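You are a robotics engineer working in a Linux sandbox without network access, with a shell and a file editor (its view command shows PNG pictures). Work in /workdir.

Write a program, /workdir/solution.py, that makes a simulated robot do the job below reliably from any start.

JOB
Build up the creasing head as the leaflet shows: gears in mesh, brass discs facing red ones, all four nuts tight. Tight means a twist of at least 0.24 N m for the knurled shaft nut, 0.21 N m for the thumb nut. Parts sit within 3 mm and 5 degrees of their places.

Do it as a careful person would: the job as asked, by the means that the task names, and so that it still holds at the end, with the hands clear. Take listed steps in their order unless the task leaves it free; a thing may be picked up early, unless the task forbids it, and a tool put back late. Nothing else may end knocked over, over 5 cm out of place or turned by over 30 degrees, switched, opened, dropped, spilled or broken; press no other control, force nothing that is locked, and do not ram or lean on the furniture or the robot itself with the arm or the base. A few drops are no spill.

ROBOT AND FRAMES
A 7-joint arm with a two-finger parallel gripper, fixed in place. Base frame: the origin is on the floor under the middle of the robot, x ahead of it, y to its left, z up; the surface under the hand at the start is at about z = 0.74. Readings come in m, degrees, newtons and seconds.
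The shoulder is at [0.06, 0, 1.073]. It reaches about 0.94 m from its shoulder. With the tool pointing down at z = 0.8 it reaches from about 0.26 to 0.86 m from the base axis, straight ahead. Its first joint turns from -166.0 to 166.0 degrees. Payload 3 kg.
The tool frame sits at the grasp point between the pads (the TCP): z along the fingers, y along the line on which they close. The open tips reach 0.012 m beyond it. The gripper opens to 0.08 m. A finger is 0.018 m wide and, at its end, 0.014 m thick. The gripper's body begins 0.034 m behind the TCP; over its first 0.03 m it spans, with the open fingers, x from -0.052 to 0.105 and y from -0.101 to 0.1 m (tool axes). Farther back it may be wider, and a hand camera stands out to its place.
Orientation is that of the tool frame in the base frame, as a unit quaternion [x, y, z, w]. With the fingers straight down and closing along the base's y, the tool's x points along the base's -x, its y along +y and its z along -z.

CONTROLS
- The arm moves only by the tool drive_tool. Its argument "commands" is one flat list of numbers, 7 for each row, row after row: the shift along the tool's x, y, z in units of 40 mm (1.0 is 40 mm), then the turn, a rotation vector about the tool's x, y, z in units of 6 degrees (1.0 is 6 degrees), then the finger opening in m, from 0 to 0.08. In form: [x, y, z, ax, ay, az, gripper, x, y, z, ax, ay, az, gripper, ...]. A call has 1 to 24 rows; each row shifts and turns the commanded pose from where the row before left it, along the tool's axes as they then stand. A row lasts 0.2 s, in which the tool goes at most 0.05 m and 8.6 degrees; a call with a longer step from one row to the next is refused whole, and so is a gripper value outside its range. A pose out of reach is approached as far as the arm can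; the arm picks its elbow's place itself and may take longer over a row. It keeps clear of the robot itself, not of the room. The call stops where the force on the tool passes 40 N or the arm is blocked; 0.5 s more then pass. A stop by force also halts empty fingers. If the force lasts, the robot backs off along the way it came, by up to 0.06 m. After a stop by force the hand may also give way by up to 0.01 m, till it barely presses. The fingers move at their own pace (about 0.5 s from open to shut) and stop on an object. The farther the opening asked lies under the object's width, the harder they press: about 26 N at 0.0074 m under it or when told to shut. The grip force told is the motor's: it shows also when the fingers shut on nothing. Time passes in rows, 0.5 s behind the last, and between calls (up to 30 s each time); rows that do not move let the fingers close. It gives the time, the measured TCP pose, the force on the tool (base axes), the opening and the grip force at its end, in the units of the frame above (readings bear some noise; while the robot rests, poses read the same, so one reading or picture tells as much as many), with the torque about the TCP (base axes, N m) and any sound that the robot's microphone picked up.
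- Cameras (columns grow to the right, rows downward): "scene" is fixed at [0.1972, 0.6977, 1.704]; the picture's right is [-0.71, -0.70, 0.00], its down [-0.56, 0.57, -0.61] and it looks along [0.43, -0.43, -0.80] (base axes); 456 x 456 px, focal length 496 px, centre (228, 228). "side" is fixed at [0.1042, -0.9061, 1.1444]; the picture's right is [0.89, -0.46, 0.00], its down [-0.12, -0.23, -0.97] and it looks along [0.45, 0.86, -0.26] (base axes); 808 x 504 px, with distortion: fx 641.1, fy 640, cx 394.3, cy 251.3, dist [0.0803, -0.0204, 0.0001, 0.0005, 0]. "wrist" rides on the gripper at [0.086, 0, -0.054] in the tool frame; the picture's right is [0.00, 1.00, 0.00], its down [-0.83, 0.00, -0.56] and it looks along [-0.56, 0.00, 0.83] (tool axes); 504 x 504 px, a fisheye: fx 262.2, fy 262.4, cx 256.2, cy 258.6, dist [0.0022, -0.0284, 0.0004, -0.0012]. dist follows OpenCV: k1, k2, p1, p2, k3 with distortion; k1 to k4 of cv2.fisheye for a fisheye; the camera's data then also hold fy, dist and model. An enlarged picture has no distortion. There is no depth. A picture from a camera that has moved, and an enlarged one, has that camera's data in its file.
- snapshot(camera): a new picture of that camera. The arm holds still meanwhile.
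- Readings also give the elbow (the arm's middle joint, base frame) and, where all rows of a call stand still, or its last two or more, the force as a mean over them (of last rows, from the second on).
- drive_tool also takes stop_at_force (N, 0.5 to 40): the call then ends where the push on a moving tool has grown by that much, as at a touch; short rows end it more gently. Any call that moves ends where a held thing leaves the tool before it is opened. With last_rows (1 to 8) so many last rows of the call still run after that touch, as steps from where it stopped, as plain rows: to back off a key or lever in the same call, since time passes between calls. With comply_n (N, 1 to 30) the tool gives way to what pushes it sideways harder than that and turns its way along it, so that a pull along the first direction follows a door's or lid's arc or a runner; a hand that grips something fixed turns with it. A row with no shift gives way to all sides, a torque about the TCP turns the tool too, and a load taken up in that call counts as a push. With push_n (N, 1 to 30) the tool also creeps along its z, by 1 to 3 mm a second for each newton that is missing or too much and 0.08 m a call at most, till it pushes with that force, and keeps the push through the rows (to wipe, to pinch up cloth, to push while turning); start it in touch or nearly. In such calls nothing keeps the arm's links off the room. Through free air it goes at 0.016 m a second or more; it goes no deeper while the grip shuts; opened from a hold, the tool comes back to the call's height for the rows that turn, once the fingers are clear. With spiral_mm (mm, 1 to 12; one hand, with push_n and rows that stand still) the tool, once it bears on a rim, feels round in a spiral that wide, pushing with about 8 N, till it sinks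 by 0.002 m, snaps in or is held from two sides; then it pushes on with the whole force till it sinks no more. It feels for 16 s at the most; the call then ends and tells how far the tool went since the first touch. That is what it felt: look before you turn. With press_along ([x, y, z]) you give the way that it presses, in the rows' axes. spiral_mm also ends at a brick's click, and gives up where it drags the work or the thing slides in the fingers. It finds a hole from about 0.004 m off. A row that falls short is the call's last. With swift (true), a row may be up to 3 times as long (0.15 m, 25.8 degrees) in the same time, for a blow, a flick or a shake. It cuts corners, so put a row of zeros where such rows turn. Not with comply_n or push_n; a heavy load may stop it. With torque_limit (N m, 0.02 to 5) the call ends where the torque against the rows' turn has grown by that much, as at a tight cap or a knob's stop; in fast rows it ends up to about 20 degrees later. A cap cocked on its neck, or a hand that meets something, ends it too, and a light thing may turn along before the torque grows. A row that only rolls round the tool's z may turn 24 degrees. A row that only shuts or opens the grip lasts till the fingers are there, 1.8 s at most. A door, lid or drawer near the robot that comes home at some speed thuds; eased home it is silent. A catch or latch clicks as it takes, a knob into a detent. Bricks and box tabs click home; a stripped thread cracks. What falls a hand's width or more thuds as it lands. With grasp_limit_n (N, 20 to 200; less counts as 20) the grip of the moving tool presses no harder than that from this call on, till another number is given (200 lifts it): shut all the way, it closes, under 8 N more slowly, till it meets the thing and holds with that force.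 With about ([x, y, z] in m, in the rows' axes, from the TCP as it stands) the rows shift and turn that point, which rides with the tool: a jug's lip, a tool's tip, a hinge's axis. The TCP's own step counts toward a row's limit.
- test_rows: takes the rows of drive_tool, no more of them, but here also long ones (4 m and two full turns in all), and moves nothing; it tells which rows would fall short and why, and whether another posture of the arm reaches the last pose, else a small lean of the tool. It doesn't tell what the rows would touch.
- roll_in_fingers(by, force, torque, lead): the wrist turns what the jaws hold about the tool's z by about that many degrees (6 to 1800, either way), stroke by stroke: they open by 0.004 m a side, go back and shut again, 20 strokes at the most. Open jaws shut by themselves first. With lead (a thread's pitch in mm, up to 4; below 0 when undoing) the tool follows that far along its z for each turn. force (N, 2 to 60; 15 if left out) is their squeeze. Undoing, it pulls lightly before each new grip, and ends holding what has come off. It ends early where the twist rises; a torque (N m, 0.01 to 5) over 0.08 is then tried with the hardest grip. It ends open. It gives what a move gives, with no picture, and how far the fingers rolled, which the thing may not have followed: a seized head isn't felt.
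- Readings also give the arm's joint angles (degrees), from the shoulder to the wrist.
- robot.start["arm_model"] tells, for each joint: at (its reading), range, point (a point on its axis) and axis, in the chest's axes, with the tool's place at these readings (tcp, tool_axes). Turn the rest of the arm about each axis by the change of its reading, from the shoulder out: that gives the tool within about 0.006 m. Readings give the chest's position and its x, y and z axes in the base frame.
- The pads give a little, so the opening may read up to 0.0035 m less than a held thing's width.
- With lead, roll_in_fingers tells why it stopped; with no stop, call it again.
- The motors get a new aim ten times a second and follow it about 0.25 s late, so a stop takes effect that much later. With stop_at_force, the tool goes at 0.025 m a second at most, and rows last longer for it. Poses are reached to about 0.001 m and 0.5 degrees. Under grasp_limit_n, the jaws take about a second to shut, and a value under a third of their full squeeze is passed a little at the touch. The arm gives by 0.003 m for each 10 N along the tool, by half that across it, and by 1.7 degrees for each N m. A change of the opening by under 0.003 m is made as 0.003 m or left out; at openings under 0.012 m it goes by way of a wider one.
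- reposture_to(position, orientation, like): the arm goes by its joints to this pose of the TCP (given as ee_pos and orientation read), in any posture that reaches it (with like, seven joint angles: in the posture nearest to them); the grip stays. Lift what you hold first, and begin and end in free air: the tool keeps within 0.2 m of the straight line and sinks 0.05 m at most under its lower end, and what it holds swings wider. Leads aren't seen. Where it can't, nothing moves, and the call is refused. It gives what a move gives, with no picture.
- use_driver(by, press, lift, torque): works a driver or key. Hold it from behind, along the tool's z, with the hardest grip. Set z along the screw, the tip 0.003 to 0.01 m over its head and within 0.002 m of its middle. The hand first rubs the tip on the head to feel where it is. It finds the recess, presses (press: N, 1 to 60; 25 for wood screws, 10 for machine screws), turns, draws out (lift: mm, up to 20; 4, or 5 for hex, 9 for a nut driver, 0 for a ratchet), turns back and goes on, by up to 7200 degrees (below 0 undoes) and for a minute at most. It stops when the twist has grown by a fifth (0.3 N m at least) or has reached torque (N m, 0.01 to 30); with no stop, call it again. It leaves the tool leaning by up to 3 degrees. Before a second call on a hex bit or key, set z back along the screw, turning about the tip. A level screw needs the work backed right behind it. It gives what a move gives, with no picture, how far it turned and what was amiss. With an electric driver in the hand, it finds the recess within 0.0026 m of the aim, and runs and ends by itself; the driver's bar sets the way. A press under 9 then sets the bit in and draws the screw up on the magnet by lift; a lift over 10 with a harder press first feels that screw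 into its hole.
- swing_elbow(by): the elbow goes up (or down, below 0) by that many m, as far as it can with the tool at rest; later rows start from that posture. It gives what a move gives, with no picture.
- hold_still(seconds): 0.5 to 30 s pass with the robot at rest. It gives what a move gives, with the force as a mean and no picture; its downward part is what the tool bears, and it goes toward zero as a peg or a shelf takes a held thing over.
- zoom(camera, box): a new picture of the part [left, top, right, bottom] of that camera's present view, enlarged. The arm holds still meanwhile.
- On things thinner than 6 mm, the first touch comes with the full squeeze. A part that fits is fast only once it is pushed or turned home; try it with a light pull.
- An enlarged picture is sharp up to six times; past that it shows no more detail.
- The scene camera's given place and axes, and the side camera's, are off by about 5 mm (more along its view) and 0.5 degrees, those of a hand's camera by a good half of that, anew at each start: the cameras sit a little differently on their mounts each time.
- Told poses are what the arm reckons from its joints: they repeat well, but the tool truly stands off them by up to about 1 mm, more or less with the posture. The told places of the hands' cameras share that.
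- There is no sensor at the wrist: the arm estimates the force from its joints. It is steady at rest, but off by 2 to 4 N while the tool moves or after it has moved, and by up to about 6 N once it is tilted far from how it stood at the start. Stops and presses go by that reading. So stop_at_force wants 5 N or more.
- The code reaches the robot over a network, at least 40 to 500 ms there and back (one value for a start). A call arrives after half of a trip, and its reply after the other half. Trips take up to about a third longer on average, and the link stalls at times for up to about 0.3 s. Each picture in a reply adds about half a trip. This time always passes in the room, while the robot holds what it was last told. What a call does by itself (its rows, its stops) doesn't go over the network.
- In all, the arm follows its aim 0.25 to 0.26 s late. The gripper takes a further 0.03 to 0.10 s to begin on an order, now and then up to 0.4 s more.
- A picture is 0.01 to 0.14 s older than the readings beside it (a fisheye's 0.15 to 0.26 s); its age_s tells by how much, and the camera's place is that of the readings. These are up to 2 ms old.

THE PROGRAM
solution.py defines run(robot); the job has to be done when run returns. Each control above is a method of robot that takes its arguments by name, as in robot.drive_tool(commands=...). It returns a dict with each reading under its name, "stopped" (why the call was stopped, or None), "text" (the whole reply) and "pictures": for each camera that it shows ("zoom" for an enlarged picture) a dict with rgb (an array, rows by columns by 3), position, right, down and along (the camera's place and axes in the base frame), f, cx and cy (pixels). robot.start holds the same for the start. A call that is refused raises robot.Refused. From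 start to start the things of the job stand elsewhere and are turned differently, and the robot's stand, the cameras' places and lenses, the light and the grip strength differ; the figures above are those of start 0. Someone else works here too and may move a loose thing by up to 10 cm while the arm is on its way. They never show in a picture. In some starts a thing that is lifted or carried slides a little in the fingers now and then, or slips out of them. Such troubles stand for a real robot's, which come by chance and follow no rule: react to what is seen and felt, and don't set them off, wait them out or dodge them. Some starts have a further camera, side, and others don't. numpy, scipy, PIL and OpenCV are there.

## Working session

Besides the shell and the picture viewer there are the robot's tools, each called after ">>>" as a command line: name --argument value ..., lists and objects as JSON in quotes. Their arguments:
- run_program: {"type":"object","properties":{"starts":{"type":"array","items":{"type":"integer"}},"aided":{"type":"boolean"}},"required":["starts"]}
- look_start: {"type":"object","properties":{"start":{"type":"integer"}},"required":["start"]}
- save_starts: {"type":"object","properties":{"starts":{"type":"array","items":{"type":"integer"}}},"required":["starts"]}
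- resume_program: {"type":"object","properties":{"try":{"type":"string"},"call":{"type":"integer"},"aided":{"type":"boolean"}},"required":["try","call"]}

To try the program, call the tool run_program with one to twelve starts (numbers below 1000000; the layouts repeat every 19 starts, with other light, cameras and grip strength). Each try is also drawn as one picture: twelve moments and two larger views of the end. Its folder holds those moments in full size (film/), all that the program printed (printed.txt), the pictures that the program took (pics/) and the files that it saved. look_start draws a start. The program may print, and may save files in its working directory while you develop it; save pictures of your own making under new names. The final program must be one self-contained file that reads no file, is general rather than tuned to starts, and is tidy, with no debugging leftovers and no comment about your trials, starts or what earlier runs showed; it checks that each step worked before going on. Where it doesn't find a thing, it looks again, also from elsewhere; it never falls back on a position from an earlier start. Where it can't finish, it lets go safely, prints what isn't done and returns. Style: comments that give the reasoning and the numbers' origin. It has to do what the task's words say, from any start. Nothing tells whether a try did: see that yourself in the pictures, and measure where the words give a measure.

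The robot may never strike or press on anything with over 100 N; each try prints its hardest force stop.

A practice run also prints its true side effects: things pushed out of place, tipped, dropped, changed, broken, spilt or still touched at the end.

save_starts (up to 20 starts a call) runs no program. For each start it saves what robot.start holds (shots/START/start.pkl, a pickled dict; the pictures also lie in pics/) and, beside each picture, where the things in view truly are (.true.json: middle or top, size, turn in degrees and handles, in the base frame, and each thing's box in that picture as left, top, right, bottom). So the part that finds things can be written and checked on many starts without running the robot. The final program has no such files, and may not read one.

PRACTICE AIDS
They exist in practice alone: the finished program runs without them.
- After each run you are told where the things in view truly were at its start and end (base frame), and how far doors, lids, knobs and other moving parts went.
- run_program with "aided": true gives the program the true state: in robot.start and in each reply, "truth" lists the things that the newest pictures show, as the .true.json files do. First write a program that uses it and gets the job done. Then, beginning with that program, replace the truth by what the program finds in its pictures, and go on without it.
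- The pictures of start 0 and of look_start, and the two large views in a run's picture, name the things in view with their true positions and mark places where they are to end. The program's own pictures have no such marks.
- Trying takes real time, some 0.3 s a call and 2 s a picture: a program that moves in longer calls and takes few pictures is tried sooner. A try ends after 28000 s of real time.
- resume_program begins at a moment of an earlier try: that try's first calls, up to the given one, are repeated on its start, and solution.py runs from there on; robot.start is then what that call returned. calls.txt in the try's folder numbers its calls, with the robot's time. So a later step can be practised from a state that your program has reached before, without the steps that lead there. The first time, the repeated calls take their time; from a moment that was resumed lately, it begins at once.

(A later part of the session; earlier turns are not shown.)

```bash
cd /workdir && for s in 3 4 11; do echo "--- $s"; grep -E "####|choose|FALLEN|PRINT|search|take |drag " runs/029_start$s/log.txt | sed -E 's/ F \[.*//; s/ aside 0//; s/ spacer//; s/ swing 0//; s/ lift 0//; s/ op 44//; s/ doubt [0-9.]+//; s/ grip.* z/ z/' | cut -c1-120; done; grep -n "40 N\|force" runs/029_start11/trace.txt | grep -v "stop_at_force.*None" | cut -c1-330
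```

```text
--- 3
[22 47s] ####  drop_at short blue [-0.032, 0.06, 0.2]
[22 47s] choose short blue at [-110.5, -14.2] yaw 52 tilt 0 room 5.0
[29 69s] take width 0.0267 z 0.7533
[33 76s] #### recover
[37 80s]   FALLEN short blue share 0.88 [-47.0, 78.7, 16.2] yaw -72 lean 0 prop True 4s
[37 80s] choose short blue at [-47.0, 78.7] yaw 135 tilt 36 room 3.7
[41 96s]   FALLEN short blue share 0.69 [-48.2, 79.3, 13.0] yaw -14 lean 11 prop True 5s
[49 129s]   FALLEN short blue share 0.41 [-49.0, 83.0, 6.5] yaw -50 lean 44 prop True 5s
[54 155s] PRINT Trying again: the hand finds no way to the short blue.
[57 163s] choose short blue at [206.0, -374.7] yaw 142 tilt 16 room 5.1
[64 184s] take width 0.0267 z 0.7557
[70 198s] choose short blue at [-145.0, -355.0] yaw 90 tilt 0 room 5.0
[77 211s] take width 0.0269 z 0.7531
[86 230s] ####  drop_at red disc [-0.05, -0.06, 0.2]
[86 230s] choose red disc at [-101.6, -94.1] yaw 52 tilt 0 op 65 room 4.1
[93 245s] take width 0.0467 z 0.7533
[97 252s] #### recover
[101 256s]   FALLEN red disc share 0.85 [-21.2, -55.8, 15.3] yaw -66 lean 0 prop True 4s
[101 256s] choose red disc at [-21.2, -55.8] yaw 0 tilt -28 op 65 lift 7 room 1.2
[104 274s]   FALLEN red disc share 0.72 [-20.3, -56.3, 16.0] yaw 88 lean 0 prop True 5s
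[107 287s] take width 0.0471 z 0.779
[108 289s] PRINT Trying again: the red disc slipped out of the fingers.
[111 292s] choose red disc at [-136.0, -1.8] yaw 75 tilt 0 op 65 room 5.0
[117 307s] take width 0.0469 z 0.7528
[126 323s] ####  drop_at long yellow [0.035, 0.06, 0.2]
[126 323s] choose long yellow at [-66.0, -237.8] yaw 90 tilt 0 room 5.0
[133 340s] take width 0.0276 z 0.7528
[137 348s] #### recover
[141 351s]   FALLEN long yellow share 0.84 [-25.7, 51.6, 16.6] yaw 149 lean 0 prop True 4s
[141 351s] choose long yellow at [-25.7, 51.6] yaw 180 tilt 16 lift 21 room 3.6
[145 368s]   FALLEN long yellow share 0.66 [-26.5, 52.3, 16.0] yaw 108 lean 0 prop True 3s
[148 378s] take width 0.0265 z 0.7923
[154 391s] choose long yellow at [-250.0, 20.0] yaw 90 tilt 0 room 5.0
[162 408s] take width 0.0271 z 0.7532
[170 423s] ####  drop_at shaft nut [-0.02, -0.058, 0.2]
[170 423s] choose shaft nut at [-1.1, -320.4] yaw 90 tilt 0 op 50 room 5.0
[177 438s] take width 0.0331 z 0.7524
[181 445s] #### recover
[185 449s]   FALLEN shaft nut share 0.66 [-20.2, -58.0, 15.4] yaw 124 lean 0 prop True 4s
[185 449s] choose shaft nut at [-20.2, -58.0] yaw 0 tilt -28 op 50 lift 7 room 0.3
[188 468s]   FALLEN shaft nut share 0.86 [-19.8, -58.0, 16.9] yaw -117 lean 0 prop True 4s
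[191 480s] take width 0.0324 z 0.7788
[197 495s] choose shaft nut at [-145.0, -235.0] yaw 90 tilt 0 op 50 room 5.0
[204 508s] take width 0.0336 z 0.7531
[212 525s] ####  drop_at drive gear [-0.04, 0.02, 0.2]
[212 525s] choose drive gear at [-122.5, 178.4] yaw 90 tilt 0 op 71 room 5.0
[220 541s] take width 0.0543 z 0.7528
[224 548s] #### recover
[228 552s]   FALLEN drive gear share 0.84 [-48.2, 11.5, 17.3] yaw -99 lean 0 prop True 13s
[228 552s] choose drive gear at [-48.2, 11.5] yaw 15 tilt -24 op 71 room 4.3
[231 571s]   FALLEN drive gear share 0.41 [-34.1, 14.8, 7.3] yaw 179 lean 13 prop True 16s
[231 571s] PRINT Trying again: the drive gear cannot be made out from close by.
[234 592s] choose drive gear at [-115.6, 313.2] yaw 90 tilt 0 op 71 room 5.0
[241 608s] take width 0.0538 z 0.7531
--- 4
[22 42s] ####  drop_at short blue [-0.032, 0.06, 0.2]
[22 42s] choose short blue at [-120.0, -356.5] yaw 90 tilt 0 room 5.0
[29 61s] take width 0.0269 z 0.7531
[33 70s] #### recover
[37 73s]   FALLEN short blue share 0.93 [-32.5, 59.5, 16.3] yaw -12 lean 0 prop True 4s
[37 73s] choose short blue at [-32.5, 59.5] yaw -7 tilt -32 room 4.2
[40 83s]   FALLEN short blue share 0.84 [-32.1, 59.6, 16.3] yaw 18 lean 0 prop True 4s
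[43 94s] take width 0.0269 z 0.7733
[49 104s] choose short blue at [-32.1, 59.6] yaw -7 tilt -32 room 4.5
[54 111s]   FALLEN short blue share 0.53 [-4.0, 59.8, 0.0] yaw -96 lean 10 prop True 5s
[54 111s] PRINT Trying again: there is no room for the hand at the short blue.
[57 122s] choose short blue at [117.7, -119.2] yaw 143 tilt -4 room 3.1
[69 150s] take width 0.0267 z 0.7549
[75 163s] choose short blue at [-145.0, -160.0] yaw 90 tilt 0 room 5.0
[82 177s] take width 0.0267 z 0.7525
[90 192s] ####  drop_at red disc [-0.05, -0.06, 0.2]
[90 192s] choose red disc at [-265.0, -267.6] yaw 90 tilt 0 op 65 room 5.0
[97 205s] take width 0.0477 z 0.7528
[101 212s] #### recover
[105 216s]   FALLEN red disc share 0.74 [-128.9, -58.7, 11.6] yaw -112 lean 0 prop True 5s
[105 216s] choose red disc at [-128.9, -58.7] yaw 90 tilt 0 op 65 room 5.0
[108 228s]   FALLEN red disc share 0.74 [-128.8, -58.9, 11.7] yaw 176 lean 0 prop True 4s
[111 239s] take width 0.0464 z 0.7647
[117 250s] choose red disc at [-205.0, -115.0] yaw 90 tilt 0 op 65 room 5.0
[124 262s] take width 0.0464 z 0.7531
[125 264s] PRINT Trying again: the red disc slipped out of the fingers.
[128 269s] choose red disc at [-205.0, -115.9] yaw 90 tilt 0 op 65 room 5.0
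[134 283s] take width 0.0464 z 0.7531
[138 288s] PRINT Trying again: the red disc slipped out of the fingers.
[142 292s]   FALLEN red disc share 0.82 [-153.8, 64.3, 10.7] yaw 74 lean 0 prop True 5s
[142 292s] choose red disc at [-153.8, 64.3] yaw 90 tilt 0 op 65 room 4.6
[146 304s]   FALLEN red disc share 0.75 [-153.9, 64.8, 12.0] yaw 88 lean 0 prop True 6s
[149 317s] take width 0.0464 z 0.765
[156 330s] choose red disc at [-235.0, 125.0] yaw 90 tilt 0 op 65 room 5.0
[164 342s] take width 0.0464 z 0.7529
[172 357s] ####  drop_at long yellow [0.035, 0.06, 0.2]
[172 357s] choose long yellow at [-69.1, 6.9] yaw 0 tilt 0 room 4.3
[179 370s] take width 0.0271 z 0.7532
[183 377s] #### recover
[187 381s]   FALLEN long yellow share 0.85 [35.9, 59.4, 16.0] yaw -129 lean 0 prop True 4s
[187 381s] choose long yellow at [35.9, 59.4] yaw 0 tilt 32 room 4.0
[191 392s]   FALLEN long yellow share 0.70 [35.1, 59.4, 16.6] yaw -147 lean 0 prop True 5s
[194 404s] take width 0.0269 z 0.7727
[200 416s] choose long yellow at [-145.0, 185.0] yaw 90 tilt 0 room 5.0
[207 430s] take width 0.0269 z 0.7534
[216 444s] ####  drop_at shaft nut [-0.02, -0.058, 0.2]
[216 444s] choose shaft nut at [-149.8, 107.7] yaw 98 tilt 0 op 50 room 3.2
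[220 450s]   FALLEN shaft nut share 0.39 [-146.1, 108.0, 8.3] yaw 101 lean 44 prop True 4s
[220 450s] PRINT Trying again: the shaft nut cannot be made out from close by.
[223 459s] choose shaft nut at [68.9, -54.2] yaw 180 tilt -16 op 50 room 5.0
[230 473s] take width 0.0328 z 0.7563
[236 485s] choose shaft nut at [-145.0, -175.0] yaw 90 tilt 0 op 50 room 5.0
[243 497s] take width 0.0334 z 0.7535
[247 503s] #### recover
[251 507s]   FALLEN shaft nut share 0.60 [-18.2, -57.7, 14.0] yaw 172 lean 9 prop True 5s
[251 507s] choose shaft nut at [-18.2, -57.7] yaw 0 tilt -28 op 50 lift 7 room -1.8
[254 528s]   FALLEN shaft nut share 0.86 [-19.9, -57.8, 16.7] yaw -113 lean 0 prop True 3s
[260 541s] drag shaft nut by [-17.3, 10.0, 0.0] now [[87.9, 47.3], [-135.0, -10.8], [-37.2, -47.8]]
[260 541s] choose shaft nut at [-37.2, -47.8] yaw 180 tilt 12 op 50 lift 7 room 4.4
[265 553s]   FALLEN shaft nut share 0.55 [-31.6, -50.3, 15.3] yaw -25 lean 0 prop True 5s
[269 569s]   FALLEN shaft nut share 0.65 [-28.5, -50.2, 20.0] yaw -111 lean 0 prop True 4s
[272 580s] take width 0.0317 z 0.7836
[281 595s] choose shaft nut at [-145.0, -175.0] yaw 90 tilt 0 op 50 room 5.0
[289 611s] take width 0.0332 z 0.7532
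[291 614s] PRINT Trying again: the shaft nut slipped out of the fingers.
[295 619s]   FALLEN shaft nut share 0.66 [-107.1, -23.1, 0.0] yaw 63 lean 0 prop True 4s
[295 619s] choose shaft nut at [-107.1, -23.1] yaw 8 tilt 0 op 50 room 2.2
[301 641s] take width 0.0325 z 0.7525
[309 656s] ####  drop_at drive gear [-0.04, 0.02, 0.2]
[309 656s] choose drive gear at [-280.8, 276.6] yaw 90 tilt 0 op 71 room 5.0
[317 672s] take width 0.0536 z 0.753
[321 678s] #### recover
[325 682s]   FALLEN drive gear share 0.85 [-43.8, 17.3, 15.9] yaw -160 lean 0 prop True 14s
[325 682s] choose drive gear at [-43.8, 17.3] yaw 15 tilt -28 op 71 lift 5 room 5.0
[328 702s]   FALLEN drive gear share 0.78 [-41.7, 17.7, 15.1] yaw 156 lean 0 prop True 12s
[333 723s]   FALLEN drive gear share 0.77 [-42.6, 17.3, 15.6] yaw -159 lean 0 prop True 12s
[336 742s] take width 0.0529 z 0.7775
[343 756s] choose drive gear at [-235.0, -205.0] yaw 90 tilt 0 op 71 room 5.0
[351 770s] take width 0.0542 z 0.7529
--- 11
[22 44s] ####  drop_at short blue [-0.032, 0.06, 0.2]
[22 44s] choose short blue at [29.4, -406.0] yaw 90 tilt 0 room 5.0
[29 65s] take width 0.027 z 0.7528
[33 72s] #### recover
[37 76s]   FALLEN short blue share 0.94 [-29.4, 59.4, 16.3] yaw -155 lean 0 prop True 5s
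[37 76s] choose short blue at [-29.4, 59.4] yaw 180 tilt 24 lift 5 room 4.6
[40 92s]   FALLEN short blue share 0.71 [-29.2, 59.6, 16.2] yaw 85 lean 0 prop True 5s
[43 104s] take width 0.0265 z 0.7777
[49 115s] choose short blue at [-160.0, 65.0] yaw 90 tilt 0 room 5.0
[56 128s] take width 0.027 z 0.7529
[65 143s] ####  drop_at red disc [-0.05, -0.06, 0.2]
[65 143s] choose red disc at [-238.7, -342.2] yaw 90 tilt 0 op 65 room 5.0
[72 156s] take width 0.0465 z 0.7533
[76 164s] #### recover
[79 168s] choose red disc at [-101.7, -59.2] yaw 15 tilt 0 op 65 room 5.0
[85 180s] take width 0.0476 z 0.7526
[93 196s] ####  drop_at long yellow [0.035, 0.06, 0.2]
[93 196s] choose long yellow at [-75.8, 50.6] yaw 15 tilt 0 room 4.6
[101 210s] take width 0.0268 z 0.7535
[105 217s] #### recover
[109 221s]   FALLEN long yellow share 0.84 [41.9, 59.7, 16.9] yaw -134 lean 0 prop True 5s
[109 221s] choose long yellow at [41.9, 59.7] yaw 7 tilt 8 lift 21 room 4.2
[112 232s]   FALLEN long yellow share 0.80 [41.7, 59.5, 16.1] yaw -158 lean 0 prop True 5s
[115 244s] take width 0.0265 z 0.792
[122 257s] choose long yellow at [-145.0, 65.0] yaw 90 tilt 0 room 5.0
[129 271s] take width 0.0268 z 0.7534
[137 285s] ####  drop_at shaft nut [-0.02, -0.058, 0.2]
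[137 285s] choose shaft nut at [-217.6, -175.3] yaw 90 tilt 0 op 50 room 5.0
[144 297s] take width 0.0335 z 0.7531
[145 298s] PRINT Trying again: the shaft nut slipped out of the fingers.
[149 305s] choose shaft nut at [-244.9, -175.8] yaw 90 tilt 0 op 50 room 5.0
[153 313s] PRINT Trying again: the shaft nut is no longer where it was seen.
[156 317s] choose shaft nut at [-239.6, -238.6] yaw 90 tilt 0 op 50 room 5.0
[162 329s] take width 0.0325 z 0.7536
[166 337s] #### recover
[170 342s]   FALLEN shaft nut share 0.63 [-19.6, -58.2, 14.0] yaw 49 lean 0 prop True 3s
[170 342s] choose shaft nut at [-19.6, -58.2] yaw -0 tilt -28 op 50 lift 7 room -1.2
[173 362s]   FALLEN shaft nut share 0.80 [-21.6, -58.0, 18.1] yaw 34 lean 0 prop True 5s
[179 376s] drag shaft nut by [-20.0, -0.0, 0.0] now [[-126.2, 308.8], [-41.6, -58.0]]
[179 376s] choose shaft nut at [-41.6, -58.0] yaw -0 tilt -28 op 50 room 3.2
[183 383s]   FALLEN shaft nut share 0.87 [-34.1, -58.4, 16.8] yaw -9 lean 0 prop True 3s
[186 393s] take width 0.0325 z 0.7724
[187 396s] PRINT Trying again: the shaft nut slipped out of the fingers.
[191 400s] choose shaft nut at [-105.8, -161.2] yaw 7 tilt 0 op 50 room 4.1
[197 412s] take width 0.0333 z 0.7535
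[206 429s] ####  drop_at drive gear [-0.04, 0.02, 0.2]
[206 429s] choose drive gear at [-122.0, 156.8] yaw 90 tilt 0 op 71 room 5.0
[213 441s] take width 0.0536 z 0.7532
[217 448s] #### recover
[220 452s] choose drive gear at [-73.3, 17.5] yaw 7 tilt 0 op 71 room 5.0
[223 457s]   FALLEN drive gear share 0.74 [-76.2, 17.0, 5.3] yaw 178 lean 18 prop True 17s
[227 480s]   FALLEN drive gear share 0.72 [-76.4, 17.1, 5.7] yaw 179 lean 18 prop True 13s
[230 500s] take width 0.0541 z 0.7605
[236 511s] choose drive gear at [-145.0, 185.0] yaw 90 tilt 0 op 71 room 5.0
[243 526s] take width 0.0541 z 0.7538
[244 527s] PRINT Trying again: the drive gear slipped out of the fingers.
[248 532s] choose drive gear at [-156.6, 184.5] yaw 90 tilt 0 op 71 room 5.0
[254 546s] take width 0.0541 z 0.754
[255 547s] PRINT Trying again: the drive gear slipped out of the fingers.
[259 552s] choose drive gear at [-157.1, 186.2] yaw 90 tilt 0 op 71 room 5.0
[265 566s] take width 0.0541 z 0.7536
20:20 [50] drive_tool {'commands': 14, 'stop_at_force': 7} 41.5 [0.515, 0.0152, 0.7526] [0.996, -0.09, 0.0, 0.0] [-0.9, 0.4, 0.6] [0.31, 0.01, 0.15] 0.0 0.5 [-6.9, 26.3, 6.2, 142.6, -13.8, 11.6, -157.5] stopped in row 13: the force on the tool passed its limit at 40 N (the readings are from after the stop); the commanded pose is
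21:21 [51] drive_tool {'commands': 6, 'stop_at_force': 7} 42.9 [0.5149, 0.0152, 0.7526] [0.996, -0.09, 0.0, 0.0] [-1.2, 0.1, 0.3] [0.28, 0.0, 0.15] 0.0 0.0 [-7.0, 26.3, 6.2, 142.6, -13.9, 11.5, -157.5] stopped in row 3: the force on the tool changed by as much as was asked; the commanded pose now lies on the row's line, as far a
22:22 [52] hold_still {'seconds': 0.5} 44.1 [0.515, 0.0152, 0.7526] [0.996, -0.09, 0.0, 0.0] [-1.1, 0.2, 0.1] [0.27, 0.0, 0.16] 0.0 0.2 [-7.0, 26.3, 6.2, 142.6, -13.9, 11.5, -157.5] None {'mean force': [-1.11, 0.13, 0.14], 'stops so far': '1, the hardest at 40 N'}
23:23 [65] drive_tool {'commands': 6} 53.1 [0.5156, 0.0154, 0.9787] [0.996, -0.09, 0.0, 0.0] [-1.2, 0.5, 0.2] [0.14, -0.03, -0.14] 0.0 0.0 [-14.0, -8.5, 16.0, 142.9, 3.3, 45.2, -170.2] None {'stops so far': '1, the hardest at 40 N'}
24:24 [69] drive_tool {'commands': 13} 56.4 [0.6904, -0.4567, 0.9781] [0.708, -0.706, -0.002, 0.0] [0.0, 0.9, -0.2] [-0.03, 0.01, -0.13] 0.0442 0.1 [-33.9, 51.9, -3.8, 52.9, 3.1, 75.6, -127.1] None {'stops so far': '1, the hardest at 40 N'}
25:25 [72] drive_tool {'commands': 6} 58.4 [0.69, -0.4572, 0.7983] [0.708, -0.706, -0.001, 0.001] [-0.7, 0.4, -0.4] [-0.03, 0.07, -0.07] 0.0442 0.1 [-34.4, 64.3, -2.6, 57.2, 2.6, 58.7, -127.1] None {'stops so far': '1, the hardest at 40 N'}
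27:27 [76] drive_tool {'commands': 1} 60.6 [0.6905, -0.4559, 0.7994] [-0.705, 0.709, 0.001, -0.001] [-0.4, 0.3, -1.2] [-0.04, 0.11, -0.14] 0.0442 0.0 [-34.3, 64.1, -2.7, 57.4, 2.7, 58.7, -126.6] None {'stops so far': '1, the hardest at 40 N'}
29:29 [81] drive_tool {'commands': 1} 64.9 [0.6901, -0.4558, 0.7528] [-0.705, 0.709, 0.002, -0.002] [-0.5, -0.4, 1.4] [0.08, 0.06, 0.1] 0.027 36.0 [-34.5, 69.9, -2.4, 53.7, 2.5, 56.6, -126.5] None {'mean force': [-0.48, -0.5, 1.47], 'stops so far': '1, the hardest at 40 N'}
30:30 [85] drive_tool {'commands': 6} 66.8 [0.6906, -0.4559, 0.9791] [-0.705, 0.709, 0.003, -0.001] [-1.0, 0.4, -0.8] [0.0, -0.01, -0.02] 0.027 36.0 [-33.5, 51.6, -4.3, 53.3, 3.3, 75.5, -126.8] None {'stops so far': '1, the hardest at 40 N'}
31:31 [91] drive_tool {'commands': 12} 70.1 [0.6312, 0.0096, 0.98] [-0.705, 0.709, 0.002, -0.001] [-0.2, -1.2, -0.7] [0.13, 0.2, -0.1] 0.027 36.1 [-5.0, 10.1, 6.0, 119.8, -1.2, 50.5, -87.9] None {'stops so far': '1, the hardest at 40 N'}
32:32 [93] drive_tool {'commands': 2} 71.2 [0.6308, 0.0096, 0.9531] [-0.705, 0.709, 0.002, -0.001] [0.2, 0.4, 0.0] [0.02, 0.02, 0.08] 0.027 35.8 [-4.9, 12.3, 6.0, 121.1, -1.7, 46.9, -87.6] None {'stops so far': '1, the hardest at 40 N'}
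< truncated lines 209-320 >
... 0.998, 0.001, 0.001] [0.4, 1.3, 1.0] [-0.07, 0.18, 0.0] 0.0499 0.1 [-3.9, 27.8, -17.4, 128.3, 18.8, 26.1, -43.6] None {'stops so far': '2, the hardest at 40 N'}
195:195 [487] drive_tool {'commands': 1} 408.3 [0.5528, -0.2103, 0.7993] [-0.064, 0.998, 0.001, 0.001] [0.2, 0.2, 0.4] [0.09, 0.04, 0.0] 0.0499 0.1 [-3.9, 27.4, -17.4, 128.9, 18.7, 26.0, -43.7] None {'stops so far': '2, the hardest at 40 N'}
197:197 [490] drive_tool {'commands': 1} 412.5 [0.5519, -0.2102, 0.7535] [-0.064, 0.998, -0.002, -0.002] [0.2, 0.8, 1.1] [-0.08, 0.12, 0.07] 0.0333 36.2 [-5.1, 34.2, -15.2, 126.8, 22.8, 21.6, -46.5] None {'mean force': [-0.08, 0.92, 1.79], 'stops so far': '2, the hardest at 40 N'}
198:198 [492] drive_tool {'commands': 6} 414.4 [0.5525, -0.2103, 0.9789] [-0.064, 0.998, -0.002, -0.002] [-0.4, 0.0, -1.5] [0.07, 0.05, -0.19] 0.0333 36.4 [3.4, 5.0, -26.6, 127.4, 2.7, 48.2, -32.3] None {'stops so far': '2, the hardest at 40 N'}
199:199 [496] drive_tool {'commands': 11} 417.4 [0.5605, -0.0505, 0.9793] [-0.704, 0.71, 0.001, -0.003] [-0.3, -1.3, -0.3] [0.25, 0.19, -0.06] 0.0333 36.0 [10.0, -0.5, -15.7, 133.7, -0.4, 47.1, -95.0] None {'stops so far': '2, the hardest at 40 N'}
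201:201 [500] drive_tool {'commands': 2} 419.4 [0.5156, 0.0143, 0.9792] [0.707, -0.707, -0.001, -0.003] [-0.1, -0.6, -0.8] [0.22, -0.04, 0.01] 0.0333 36.0 [13.1, -8.5, -11.4, 143.1, -2.0, 45.0, -86.8] None {'stops so far': '2, the hardest at 40 N'}
202:202 [502] drive_tool {'commands': 6} 421.4 [0.5162, 0.015, 0.7988] [0.707, -0.707, -0.001, -0.002] [-0.6, -0.6, -0.9] [0.32, 0.06, 0.04] 0.0333 36.1 [13.5, 18.3, -9.7, 144.7, 11.0, 17.4, -96.2] None {'stops so far': '2, the hardest at 40 N'}
204:204 [507] drive_tool {'commands': 9, 'stop_at_force': 7} 426.7 [0.5162, 0.0152, 0.7535] [0.707, -0.707, -0.001, -0.002] [-1.1, 1.0, 1.0] [0.05, 0.03, -0.01] 0.0333 36.1 [10.1, 26.2, -5.7, 142.5, 13.7, 11.6, -98.4] stopped in row 9: the force on the tool changed by as much as was asked; the commanded pose now lies on the row'
206:206 [509] drive_tool {'commands': 1} 428.7 [0.516, 0.0145, 0.7528] [0.707, -0.707, -0.001, -0.002] [-0.8, 1.2, 1.4] [-0.01, 0.06, 0.01] 0.0442 0.1 [10.0, 26.3, -5.7, 142.5, 13.8, 11.5, -98.5] None {'mean force': [-1.1, 1.07, 1.7], 'stops so far': '2, the hardest at 40 N'}
207:207 [511] drive_tool {'commands': 6} 430.7 [0.5155, 0.0154, 0.9789] [0.707, -0.707, -0.001, -0.002] [-1.5, 1.0, -0.8] [-0.15, 0.15, -0.04] 0.0442 0.0 [14.6, -8.4, -12.7, 142.9, -2.2, 45.2, -86.4] None {'stops so far': '2, the hardest at 40 N'}
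208:208 [512] drive_tool {'commands': 3} 432.0 [0.539, 0.1067, 0.979] [-0.706, 0.708, 0.0, 0.0] [-1.1, -1.3, -0.7] [0.22, 0.13, 0.01] 0.0712 0.0 [19.4, -2.6, -6.8, 136.3, -0.5, 46.2, -76.9] None {'stops so far': '2, the hardest at 40 N'}
209:209 [513] drive_tool {'commands': 6} 433.9 [0.5383, 0.1062, 0.798] [-0.706, 0.708, 0.001, -0.001] [-0.5, 0.3, 1.1] [-0.14, 0.1, 0.12] 0.0712 0.1 [19.4, 21.6, -5.9, 138.3, 6.3, 20.4, -82.0] None {'stops so far': '2, the hardest at 40 N'}
211:211 [517] drive_tool {'commands': 1} 436.4 [0.5395, 0.1065, 0.7984] [-0.706, 0.708, 0.0, 0.0] [-0.6, 0.1, 0.0] [-0.07, 0.13, 0.04] 0.0712 0.1 [19.4, 21.6, -6.0, 138.1, 6.3, 20.5, -81.9] None {'stops so far': '2, the hardest at 40 N'}
213:213 [521] drive_tool {'commands': 1} 441.1 [0.5396, 0.1063, 0.7532] [-0.706, 0.708, 0.001, -0.001] [0.6, 0.2, 1.8] [0.15, 0.21, 0.18] 0.0536 36.2 [17.7, 29.0, -4.0, 136.1, 7.4, 15.2, -82.8] None {'mean force': [0.49, 0.24, 1.7], 'stops so far': '2, the hardest at 40 N'}
214:214 [523] drive_tool {'commands': 6} 443.2 [0.5404, 0.1062, 0.9784] [-0.706, 0.708, 0.001, -0.001] [-0.4, 1.5, -0.7] [-0.19, 0.15, -0.07] 0.0536 36.0 [19.2, -2.2, -6.7, 136.0, -0.3, 46.3, -77.2] None {'stops so far': '2, the hardest at 40 N'}
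215:215 [525] drive_tool {'commands': 4} 445.5 [0.6215, -0.0301, 0.9791] [-0.706, 0.708, 0.001, -0.001] [-0.6, 0.2, -1.4] [0.08, 0.06, 0.1] 0.0536 35.6 [10.1, 8.9, -13.4, 121.9, 2.7, 49.6, -94.8] None {'stops so far': '2, the hardest at 40 N'}
216:216 [527] drive_tool {'commands': 2} 447.4 [0.6216, -0.0307, 0.9531] [-0.706, 0.708, 0.001, -0.001] [-0.6, 1.3, -1.9] [-0.18, -0.03, 0.01] 0.0536 36.2 [9.7, 11.2, -13.1, 123.0, 3.5, 46.1, -95.5] None {'stops so far': '2, the hardest at 40 N'}
217:217 [528] drive_tool {'commands': 1} 448.3 [0.6216, -0.0307, 0.9532] [-0.706, 0.708, 0.0, 0.0] [-0.6, 0.9, -1.1] [-0.16, -0.08, -0.03] 0.0645 0.0 [9.7, 11.2, -13.1, 123.0, 3.5, 46.1, -95.5] None {'mean force': [-0.53, 1.02, -1.25], 'heard': 'thud', 'stops so far': '2, the hardest at 40 N'}
218:218 [529] drive_tool {'commands': 1} 449.4 [0.6212, -0.0306, 0.9781] [-0.706, 0.708, 0.001, -0.001] [-0.3, -0.7, -0.8] [0.17, 0.07, 0.2] 0.0645 0.2 [9.7, 8.9, -13.1, 122.0, 2.6, 49.5, -94.9] None {'stops so far': '2, the hardest at 40 N'}
219:219 [531] drive_tool {'commands': 12} 452.5 [0.6217, -0.0301, 0.9994] [0.026, 1.0, 0.002, -0.002] [-1.3, 0.1, -0.7] [0.1, 0.07, 0.01] 0.0796 0.0 [14.6, 7.5, -18.1, 120.6, 3.2, 52.5, -2.3] None {'stops so far': '2, the hardest at 40 N'}
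221:221 [534] drive_tool {'commands': 2} 455.2 [0.5864, -0.0326, 0.9787] [-0.065, 0.998, -0.003, 0.001] [0.5, 0.4, 0.2] [0.08, 0.02, -0.01] 0.0707 0.0 [14.2, 3.3, -17.7, 129.3, 0.9, 47.4, -11.7] None {'stops so far': '2, the hardest at 40 N'}
222:222 [535] drive_tool {'commands': 6} 457.1 [0.5865, -0.0329, 0.798] [-0.064, 0.998, -0.003, 0.0] [-0.3, -0.4, 0.5] [0.3, -0.12, 0.08] 0.0707 0.2 [13.1, 26.3, -14.9, 130.6, 15.1, 24.6, -21.4] None {'stops so far': '2, the hardest at 40 N'}
224:224 [564] drive_tool {'commands': 5} 477.0 [0.5863, -0.0337, 0.979] [-0.065, 0.998, -0.003, 0.0] [-0.3, 0.4, -0.8] [0.0, 0.1, 0.1] 0.0707 0.1 [17.2, 3.4, -20.9, 129.2, 1.2, 47.6, -11.8] None {'stops so far': '2, the hardest at 40 N'}
225:225 [565] drive_tool {'commands': 2} 478.1 [0.584, -0.0331, 0.9795] [0.016, 1.0, 0.001, 0.017] [-0.8, -0.1, -0.1] [0.14, 0.02, 0.08] 0.0707 0.0 [17.3, 2.2, -21.0, 131.2, 1.3, 44.9, -2.7] None {'stops so far': '2, the hardest at 40 N'}
226:226 [566] drive_tool {'commands': 5} 479.8 [0.5839, -0.0331, 0.8048] [0.015, 1.0, 0.001, 0.017] [-1.4, 0.9, 0.6] [-0.05, -0.03, -0.01] 0.0707 0.1 [14.2, 24.9, -15.8, 132.5, 17.5, 22.5, -14.5] None {'stops so far': '2, the hardest at 40 N'}
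228:228 [590] drive_tool {'commands': 1} 495.0 [0.5841, -0.0331, 0.8056] [0.007, 1.0, 0.001, 0.017] [-1.4, 0.5, 0.6] [0.05, -0.09, 0.04] 0.0707 0.0 [14.1, 24.7, -15.7, 132.6, 17.3, 22.5, -15.2] None {'stops so far': '2, the hardest at 40 N'}
230:230 [594] drive_tool {'commands': 1} 499.8 [0.5841, -0.0329, 0.7605] [0.008, 1.0, 0.001, 0.017] [-1.0, 0.9, 0.8] [-0.05, 0.19, 0.01] 0.0541 35.7 [10.9, 31.4, -11.8, 130.5, 20.5, 17.7, -17.7] None {'mean force': [-0.95, 0.99, 0.87], 'stops so far': '2, the hardest at 40 N'}
231:231 [596] drive_tool {'commands': 6} 501.9 [0.5837, -0.0336, 0.9802] [0.007, 1.0, 0.001, 0.017] [-0.2, 0.5, -1.9] [0.05, 0.21, 0.04] 0.0541 35.7 [18.4, 2.1, -22.2, 131.1, 1.4, 45.1, -3.9] None {'stops so far': '2, the hardest at 40 N'}
232:232 [598] drive_tool {'commands': 4} 503.4 [0.5172, 0.1349, 0.9806] [0.005, 0.99, 0.002, -0.138] [-0.3, -0.2, -1.8] [0.31, 0.06, -0.16] 0.0541 36.0 [26.9, 2.9, -12.1, 126.8, 5.4, 65.8, 12.5] None {'stops so far': '2, the hardest at 40 N'}
233:233 [600] drive_tool {'commands': 5} 505.1 [0.5177, 0.135, 0.8017] [0.006, 0.99, 0.003, -0.138] [-0.6, 0.0, -1.1] [0.13, 0.07, 0.13] 0.0541 36.4 [27.6, 23.9, -11.7, 129.8, 14.0, 42.9, 5.3] None {'stops so far': '2, the hardest at 40 N'}
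236:236 [606] drive_tool {'commands': 1} 511.3 [0.5177, 0.1343, 0.7562] [0.006, 0.99, 0.003, -0.138] [-0.3, 0.3, 1.1] [0.01, -0.03, 0.02] 0.0653 0.1 [26.2, 30.5, -9.8, 128.2, 16.2, 38.1, 3.5] None {'mean force': [-0.22, 0.43, 0.74], 'stops so far': '2, the hardest at 40 N'}
237:237 [607] drive_tool {'commands': 6} 513.3 [0.5169, 0.1345, 0.9811] [0.006, 0.99, 0.003, -0.137] [-0.3, -0.5, -1.4] [0.05, 0.13, -0.08] 0.0653 0.0 [28.0, 2.7, -13.2, 126.9, 5.4, 65.8, 12.5] None {'stops so far': '2, the hardest at 40 N'}
238:238 [609] drive_tool {'commands': 12} 516.5 [0.5157, 0.1345, 0.9812] [0.708, -0.706, -0.001, -0.001] [0.0, -0.6, 0.0] [0.08, 0.26, 0.1] 0.0712 0.0 [29.2, -5.4, -12.7, 139.2, -1.5, 46.0, -72.6] None {'stops so far': '2, the hardest at 40 N'}
239:239 [610] drive_tool {'commands': 6} 518.4 [0.5158, 0.1351, 0.8002] [-0.706, 0.708, 0.0, 0.001] [-0.6, 0.7, -0.2] [-0.12, -0.08, 0.18] 0.0712 0.0 [29.7, 20.1, -11.3, 141.1, 11.8, 19.5, -82.0] None {'stops so far': '2, the hardest at 40 N'}
241:241 [614] drive_tool {'commands': 1} 520.8 [0.517, 0.1344, 0.7991] [-0.706, 0.708, 0.0, 0.001] [-0.8, 0.4, 0.2] [-0.1, -0.14, 0.19] 0.0712 0.1 [29.5, 20.4, -11.2, 140.9, 11.9, 19.4, -82.2] None {'stops so far': '2, the hardest at 40 N'}
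243:243 [617] drive_tool {'commands': 1} 525.5 [0.5172, 0.134, 0.7538] [-0.706, 0.708, 0.001, 0.001] [-0.9, -0.3, 1.8] [-0.05, 0.19, 0.0] 0.0541 35.8 [26.2, 27.9, -7.3, 138.7, 14.6, 14.0, -84.4] None {'mean force': [-0.89, -0.33, 2.38], 'stops so far': '2, the hardest at 40 N'}
244:244 [619] drive_tool {'commands': 6} 526.9 [0.5165, 0.1343, 0.8784] [-0.707, 0.707, 0.002, 0.001] [-0.8, 0.0, 0.0] [0.02, 0.22, -0.03] 0.0 26.2 [31.0, 7.8, -14.2, 142.2, 4.2, 30.3, -76.7] stopped in row 4: the held thing left the tool; the commanded pose is now the measured one {'stops so far': '2, the hardest at 40 N', 'sto
245:245 [620] drive_tool {'commands': 3} 528.3 [0.5163, 0.134, 0.9788] [-0.707, 0.707, 0.002, 0.001] [-0.6, 0.3, -1.6] [-0.04, 0.09, -0.04] 0.0 26.8 [30.5, -5.0, -14.2, 139.1, -1.5, 45.8, -72.6] None {'stops so far': '2, the hardest at 40 N'}
246:246 [621] drive_tool {'commands': 1} 529.6 [0.5164, 0.134, 0.979] [-0.707, 0.707, 0.002, 0.001] [-0.7, -0.1, -1.1] [-0.02, 0.08, -0.05] 0.0798 0.1 [30.5, -5.0, -14.2, 139.1, -1.4, 45.8, -72.6] None {'mean force': [-0.74, -0.15, -1.05], 'stops so far': '2, the hardest at 40 N'}
247:247 [623] drive_tool {'commands': 10} 532.3 [0.5162, 0.1341, 0.9985] [-0.141, 0.99, -0.002, 0.0] [-1.1, 0.9, 0.3] [-0.1, -0.03, -0.24] 0.0798 0.0 [25.5, -6.9, -9.0, 138.0, -1.7, 48.8, 1.5] None {'stops so far': '2, the hardest at 40 N'}
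249:249 [628] drive_tool {'commands': 10} 536.7 [0.5042, 0.1338, 0.9788] [0.707, -0.707, -0.003, 0.001] [-0.5, 1.2, 0.8] [-0.14, 0.07, 0.18] 0.0707 0.1 [29.2, -6.9, -12.5, 141.2, -1.8, 45.8, -72.0] None {'stops so far': '2, the hardest at 40 N'}
250:250 [629] drive_tool {'commands': 6} 538.6 [0.504, 0.1344, 0.7986] [-0.706, 0.708, 0.002, -0.001] [-0.8, -0.6, 0.6] [0.21, 0.02, -0.08] 0.0707 0.1 [29.4, 19.2, -10.6, 143.1, 11.6, 18.5, -81.5] None {'stops so far': '2, the hardest at 40 N'}
252:252 [633] drive_tool {'commands': 1} 541.0 [0.5054, 0.1338, 0.7996] [0.709, -0.705, -0.002, -0.001] [-1.6, -0.1, -0.2] [0.25, -0.04, 0.03] 0.0707 0.1 [29.2, 19.1, -10.5, 143.0, 11.4, 18.6, -82.0] None {'stops so far': '2, the hardest at 40 N'}
254:254 [638] drive_tool {'commands': 1} 545.7 [0.5057, 0.134, 0.754] [0.709, -0.705, -0.001, -0.001] [-0.5, 0.7, 1.1] [0.16, 0.0, 0.04] 0.0541 36.2 [25.8, 26.9, -6.5, 140.8, 14.2, 12.8, -84.2] None {'mean force': [-0.69, 0.76, 1.75], 'stops so far': '2, the hardest at 40 N'}
255:255 [639] drive_tool {'commands': 6} 547.1 [0.5054, 0.1342, 0.8694] [0.71, -0.705, 0.002, -0.001] [-0.3, 0.6, 1.3] [0.12, 0.2, -0.1] 0.0 26.3 [30.7, 7.7, -13.4, 144.4, 3.5, 27.9, -76.1] stopped in row 4: the held thing left the tool; the commanded pose is now the measured one {'stops so far': '2, the hardest at 40 N', 'stopp
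256:256 [640] drive_tool {'commands': 3} 548.4 [0.5048, 0.1334, 0.9786] [0.709, -0.705, 0.002, -0.001] [-0.5, 0.6, -0.4] [0.07, 0.04, -0.16] 0.0 26.4 [30.1, -7.0, -13.4, 141.4, -2.4, 45.2, -71.7] None {'stops so far': '2, the hardest at 40 N'}
257:257 [641] drive_tool {'commands': 1} 549.7 [0.5051, 0.1336, 0.9787] [0.709, -0.705, 0.002, -0.001] [-1.4, 1.3, 0.0] [-0.17, 0.0, -0.13] 0.0798 0.1 [30.1, -6.9, -13.4, 141.3, -2.4, 45.3, -71.8] None {'mean force': [-1.07, 0.99, -0.07], 'stops so far': '2, the hardest at 40 N'}
258:258 [643] drive_tool {'commands': 10} 552.5 [0.5056, 0.1336, 0.9988] [-0.144, 0.99, -0.001, 0.001] [-0.3, 0.4, -0.2] [0.0, 0.08, -0.05] 0.0798 0.0 [24.1, -8.7, -7.3, 140.1, -1.6, 48.4, 1.5] None {'stops so far': '2, the hardest at 40 N'}
260:260 [649] drive_tool {'commands': 10} 556.7 [0.5036, 0.1365, 0.9786] [0.71, -0.705, 0.001, 0.001] [-0.7, 1.1, 1.0] [0.0, 0.19, 0.03] 0.0707 0.1 [28.6, -6.9, -11.4, 141.3, -2.0, 45.5, -71.8] None {'stops so far': '2, the hardest at 40 N'}
261:261 [650] drive_tool {'commands': 6} 558.6 [0.5027, 0.1365, 0.7983] [0.708, -0.706, 0.001, 0.001] [-1.5, -0.2, 0.0] [0.02, -0.01, 0.25] 0.0707 0.0 [28.8, 19.1, -9.9, 143.3, 10.2, 18.2, -80.4] None {'stops so far': '2, the hardest at 40 N'}
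263:263 [653] drive_tool {'commands': 1} 560.8 [0.5036, 0.1358, 0.7983] [0.708, -0.706, 0.001, 0.001] [-2.1, 0.3, 0.0] [-0.02, -0.05, 0.25] 0.0707 0.0 [28.7, 19.1, -9.8, 143.2, 10.1, 18.2, -80.5] None {'stops so far': '2, the hardest at 40 N'}
265:265 [657] drive_tool {'commands': 1} 565.6 [0.5034, 0.1364, 0.7536] [0.708, -0.706, -0.001, 0.001] [-0.5, 0.2, 0.4] [0.1, 0.12, -0.03] 0.0541 36.1 [25.3, 26.8, -6.0, 141.0, 12.7, 12.8, -82.5] None {'mean force': [-0.53, 0.33, 0.79], 'stops so far': '2, the hardest at 40 N'}
266:266 [660] drive_tool {'commands': 6} 567.5 [0.5036, 0.1341, 0.9784] [0.708, -0.706, -0.002, 0.002] [-0.8, -0.5, -2.1] [0.02, -0.01, 0.05] 0.0541 36.2 [29.0, -6.9, -12.1, 141.3, -1.9, 45.7, -71.8] None {'stops so far': '2, the hardest at 40 N'}
267:267 [663] drive_tool {'commands': 5} 570.0 [0.5617, -0.051, 0.978] [-0.706, 0.708, 0.003, -0.001] [0.4, 0.5, -1.9] [0.09, 0.29, 0.09] 0.0541 35.9 [17.6, -0.2, -23.5, 133.5, 0.1, 46.9, -95.7] None {'stops so far': '2, the hardest at 40 N'}
269:269 [670] drive_tool {'commands': 7} 574.2 [0.4106, 0.164, 0.979] [0.708, -0.707, -0.001, -0.001] [0.5, 0.7, -2.0] [0.0, 0.14, -0.06] 0.0541 35.7 [32.7, -20.4, -8.0, 155.1, -3.7, 45.1, -62.3] None {'stops so far': '2, the hardest at 40 N'}
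270:270 [672] drive_tool {'commands': 6} 576.2 [0.4114, 0.164, 0.7995] [0.708, -0.707, -0.001, -0.002] [-0.3, 0.2, -0.8] [-0.03, 0.09, 0.11] 0.0541 36.0 [32.4, 11.5, -5.9, 157.3, 6.8, 11.1, -70.1] None {'stops so far': '2, the hardest at 40 N'}
273:273 [679] drive_tool {'commands': 1} 582.3 [0.4116, 0.1636, 0.7525] [0.708, -0.707, -0.001, -0.001] [-2.0, 0.7, 0.6] [0.07, -0.05, -0.07] 0.0653 0.0 [28.4, 21.4, -1.3, 154.7, 9.4, 3.8, -72.3] None {'mean force': [-1.77, 0.45, 1.0], 'stops so far': '2, the hardest at 40 N'}
274:274 [680] drive_tool {'commands': 6} 584.3 [0.4105, 0.1634, 0.9794] [0.708, -0.707, -0.001, -0.001] [-0.5, 0.4, -0.3] [0.01, 0.04, -0.09] 0.0653 0.0 [34.1, -20.6, -9.5, 155.1, -4.4, 45.2, -61.8] None {'stops so far': '2, the hardest at 40 N'}
275:275 [683] drive_tool {'commands': 12} 587.4 [0.4805, -0.0514, 1.0399] [0.0, 1.0, 0.003, 0.0] [-0.4, 0.3, -0.1] [0.04, 0.07, -0.16] 0.0653 0.0 [6.8, -19.8, -13.4, 144.0, -5.1, 55.4, -3.0] None {'stops so far': '2, the hardest at 40 N'}
```

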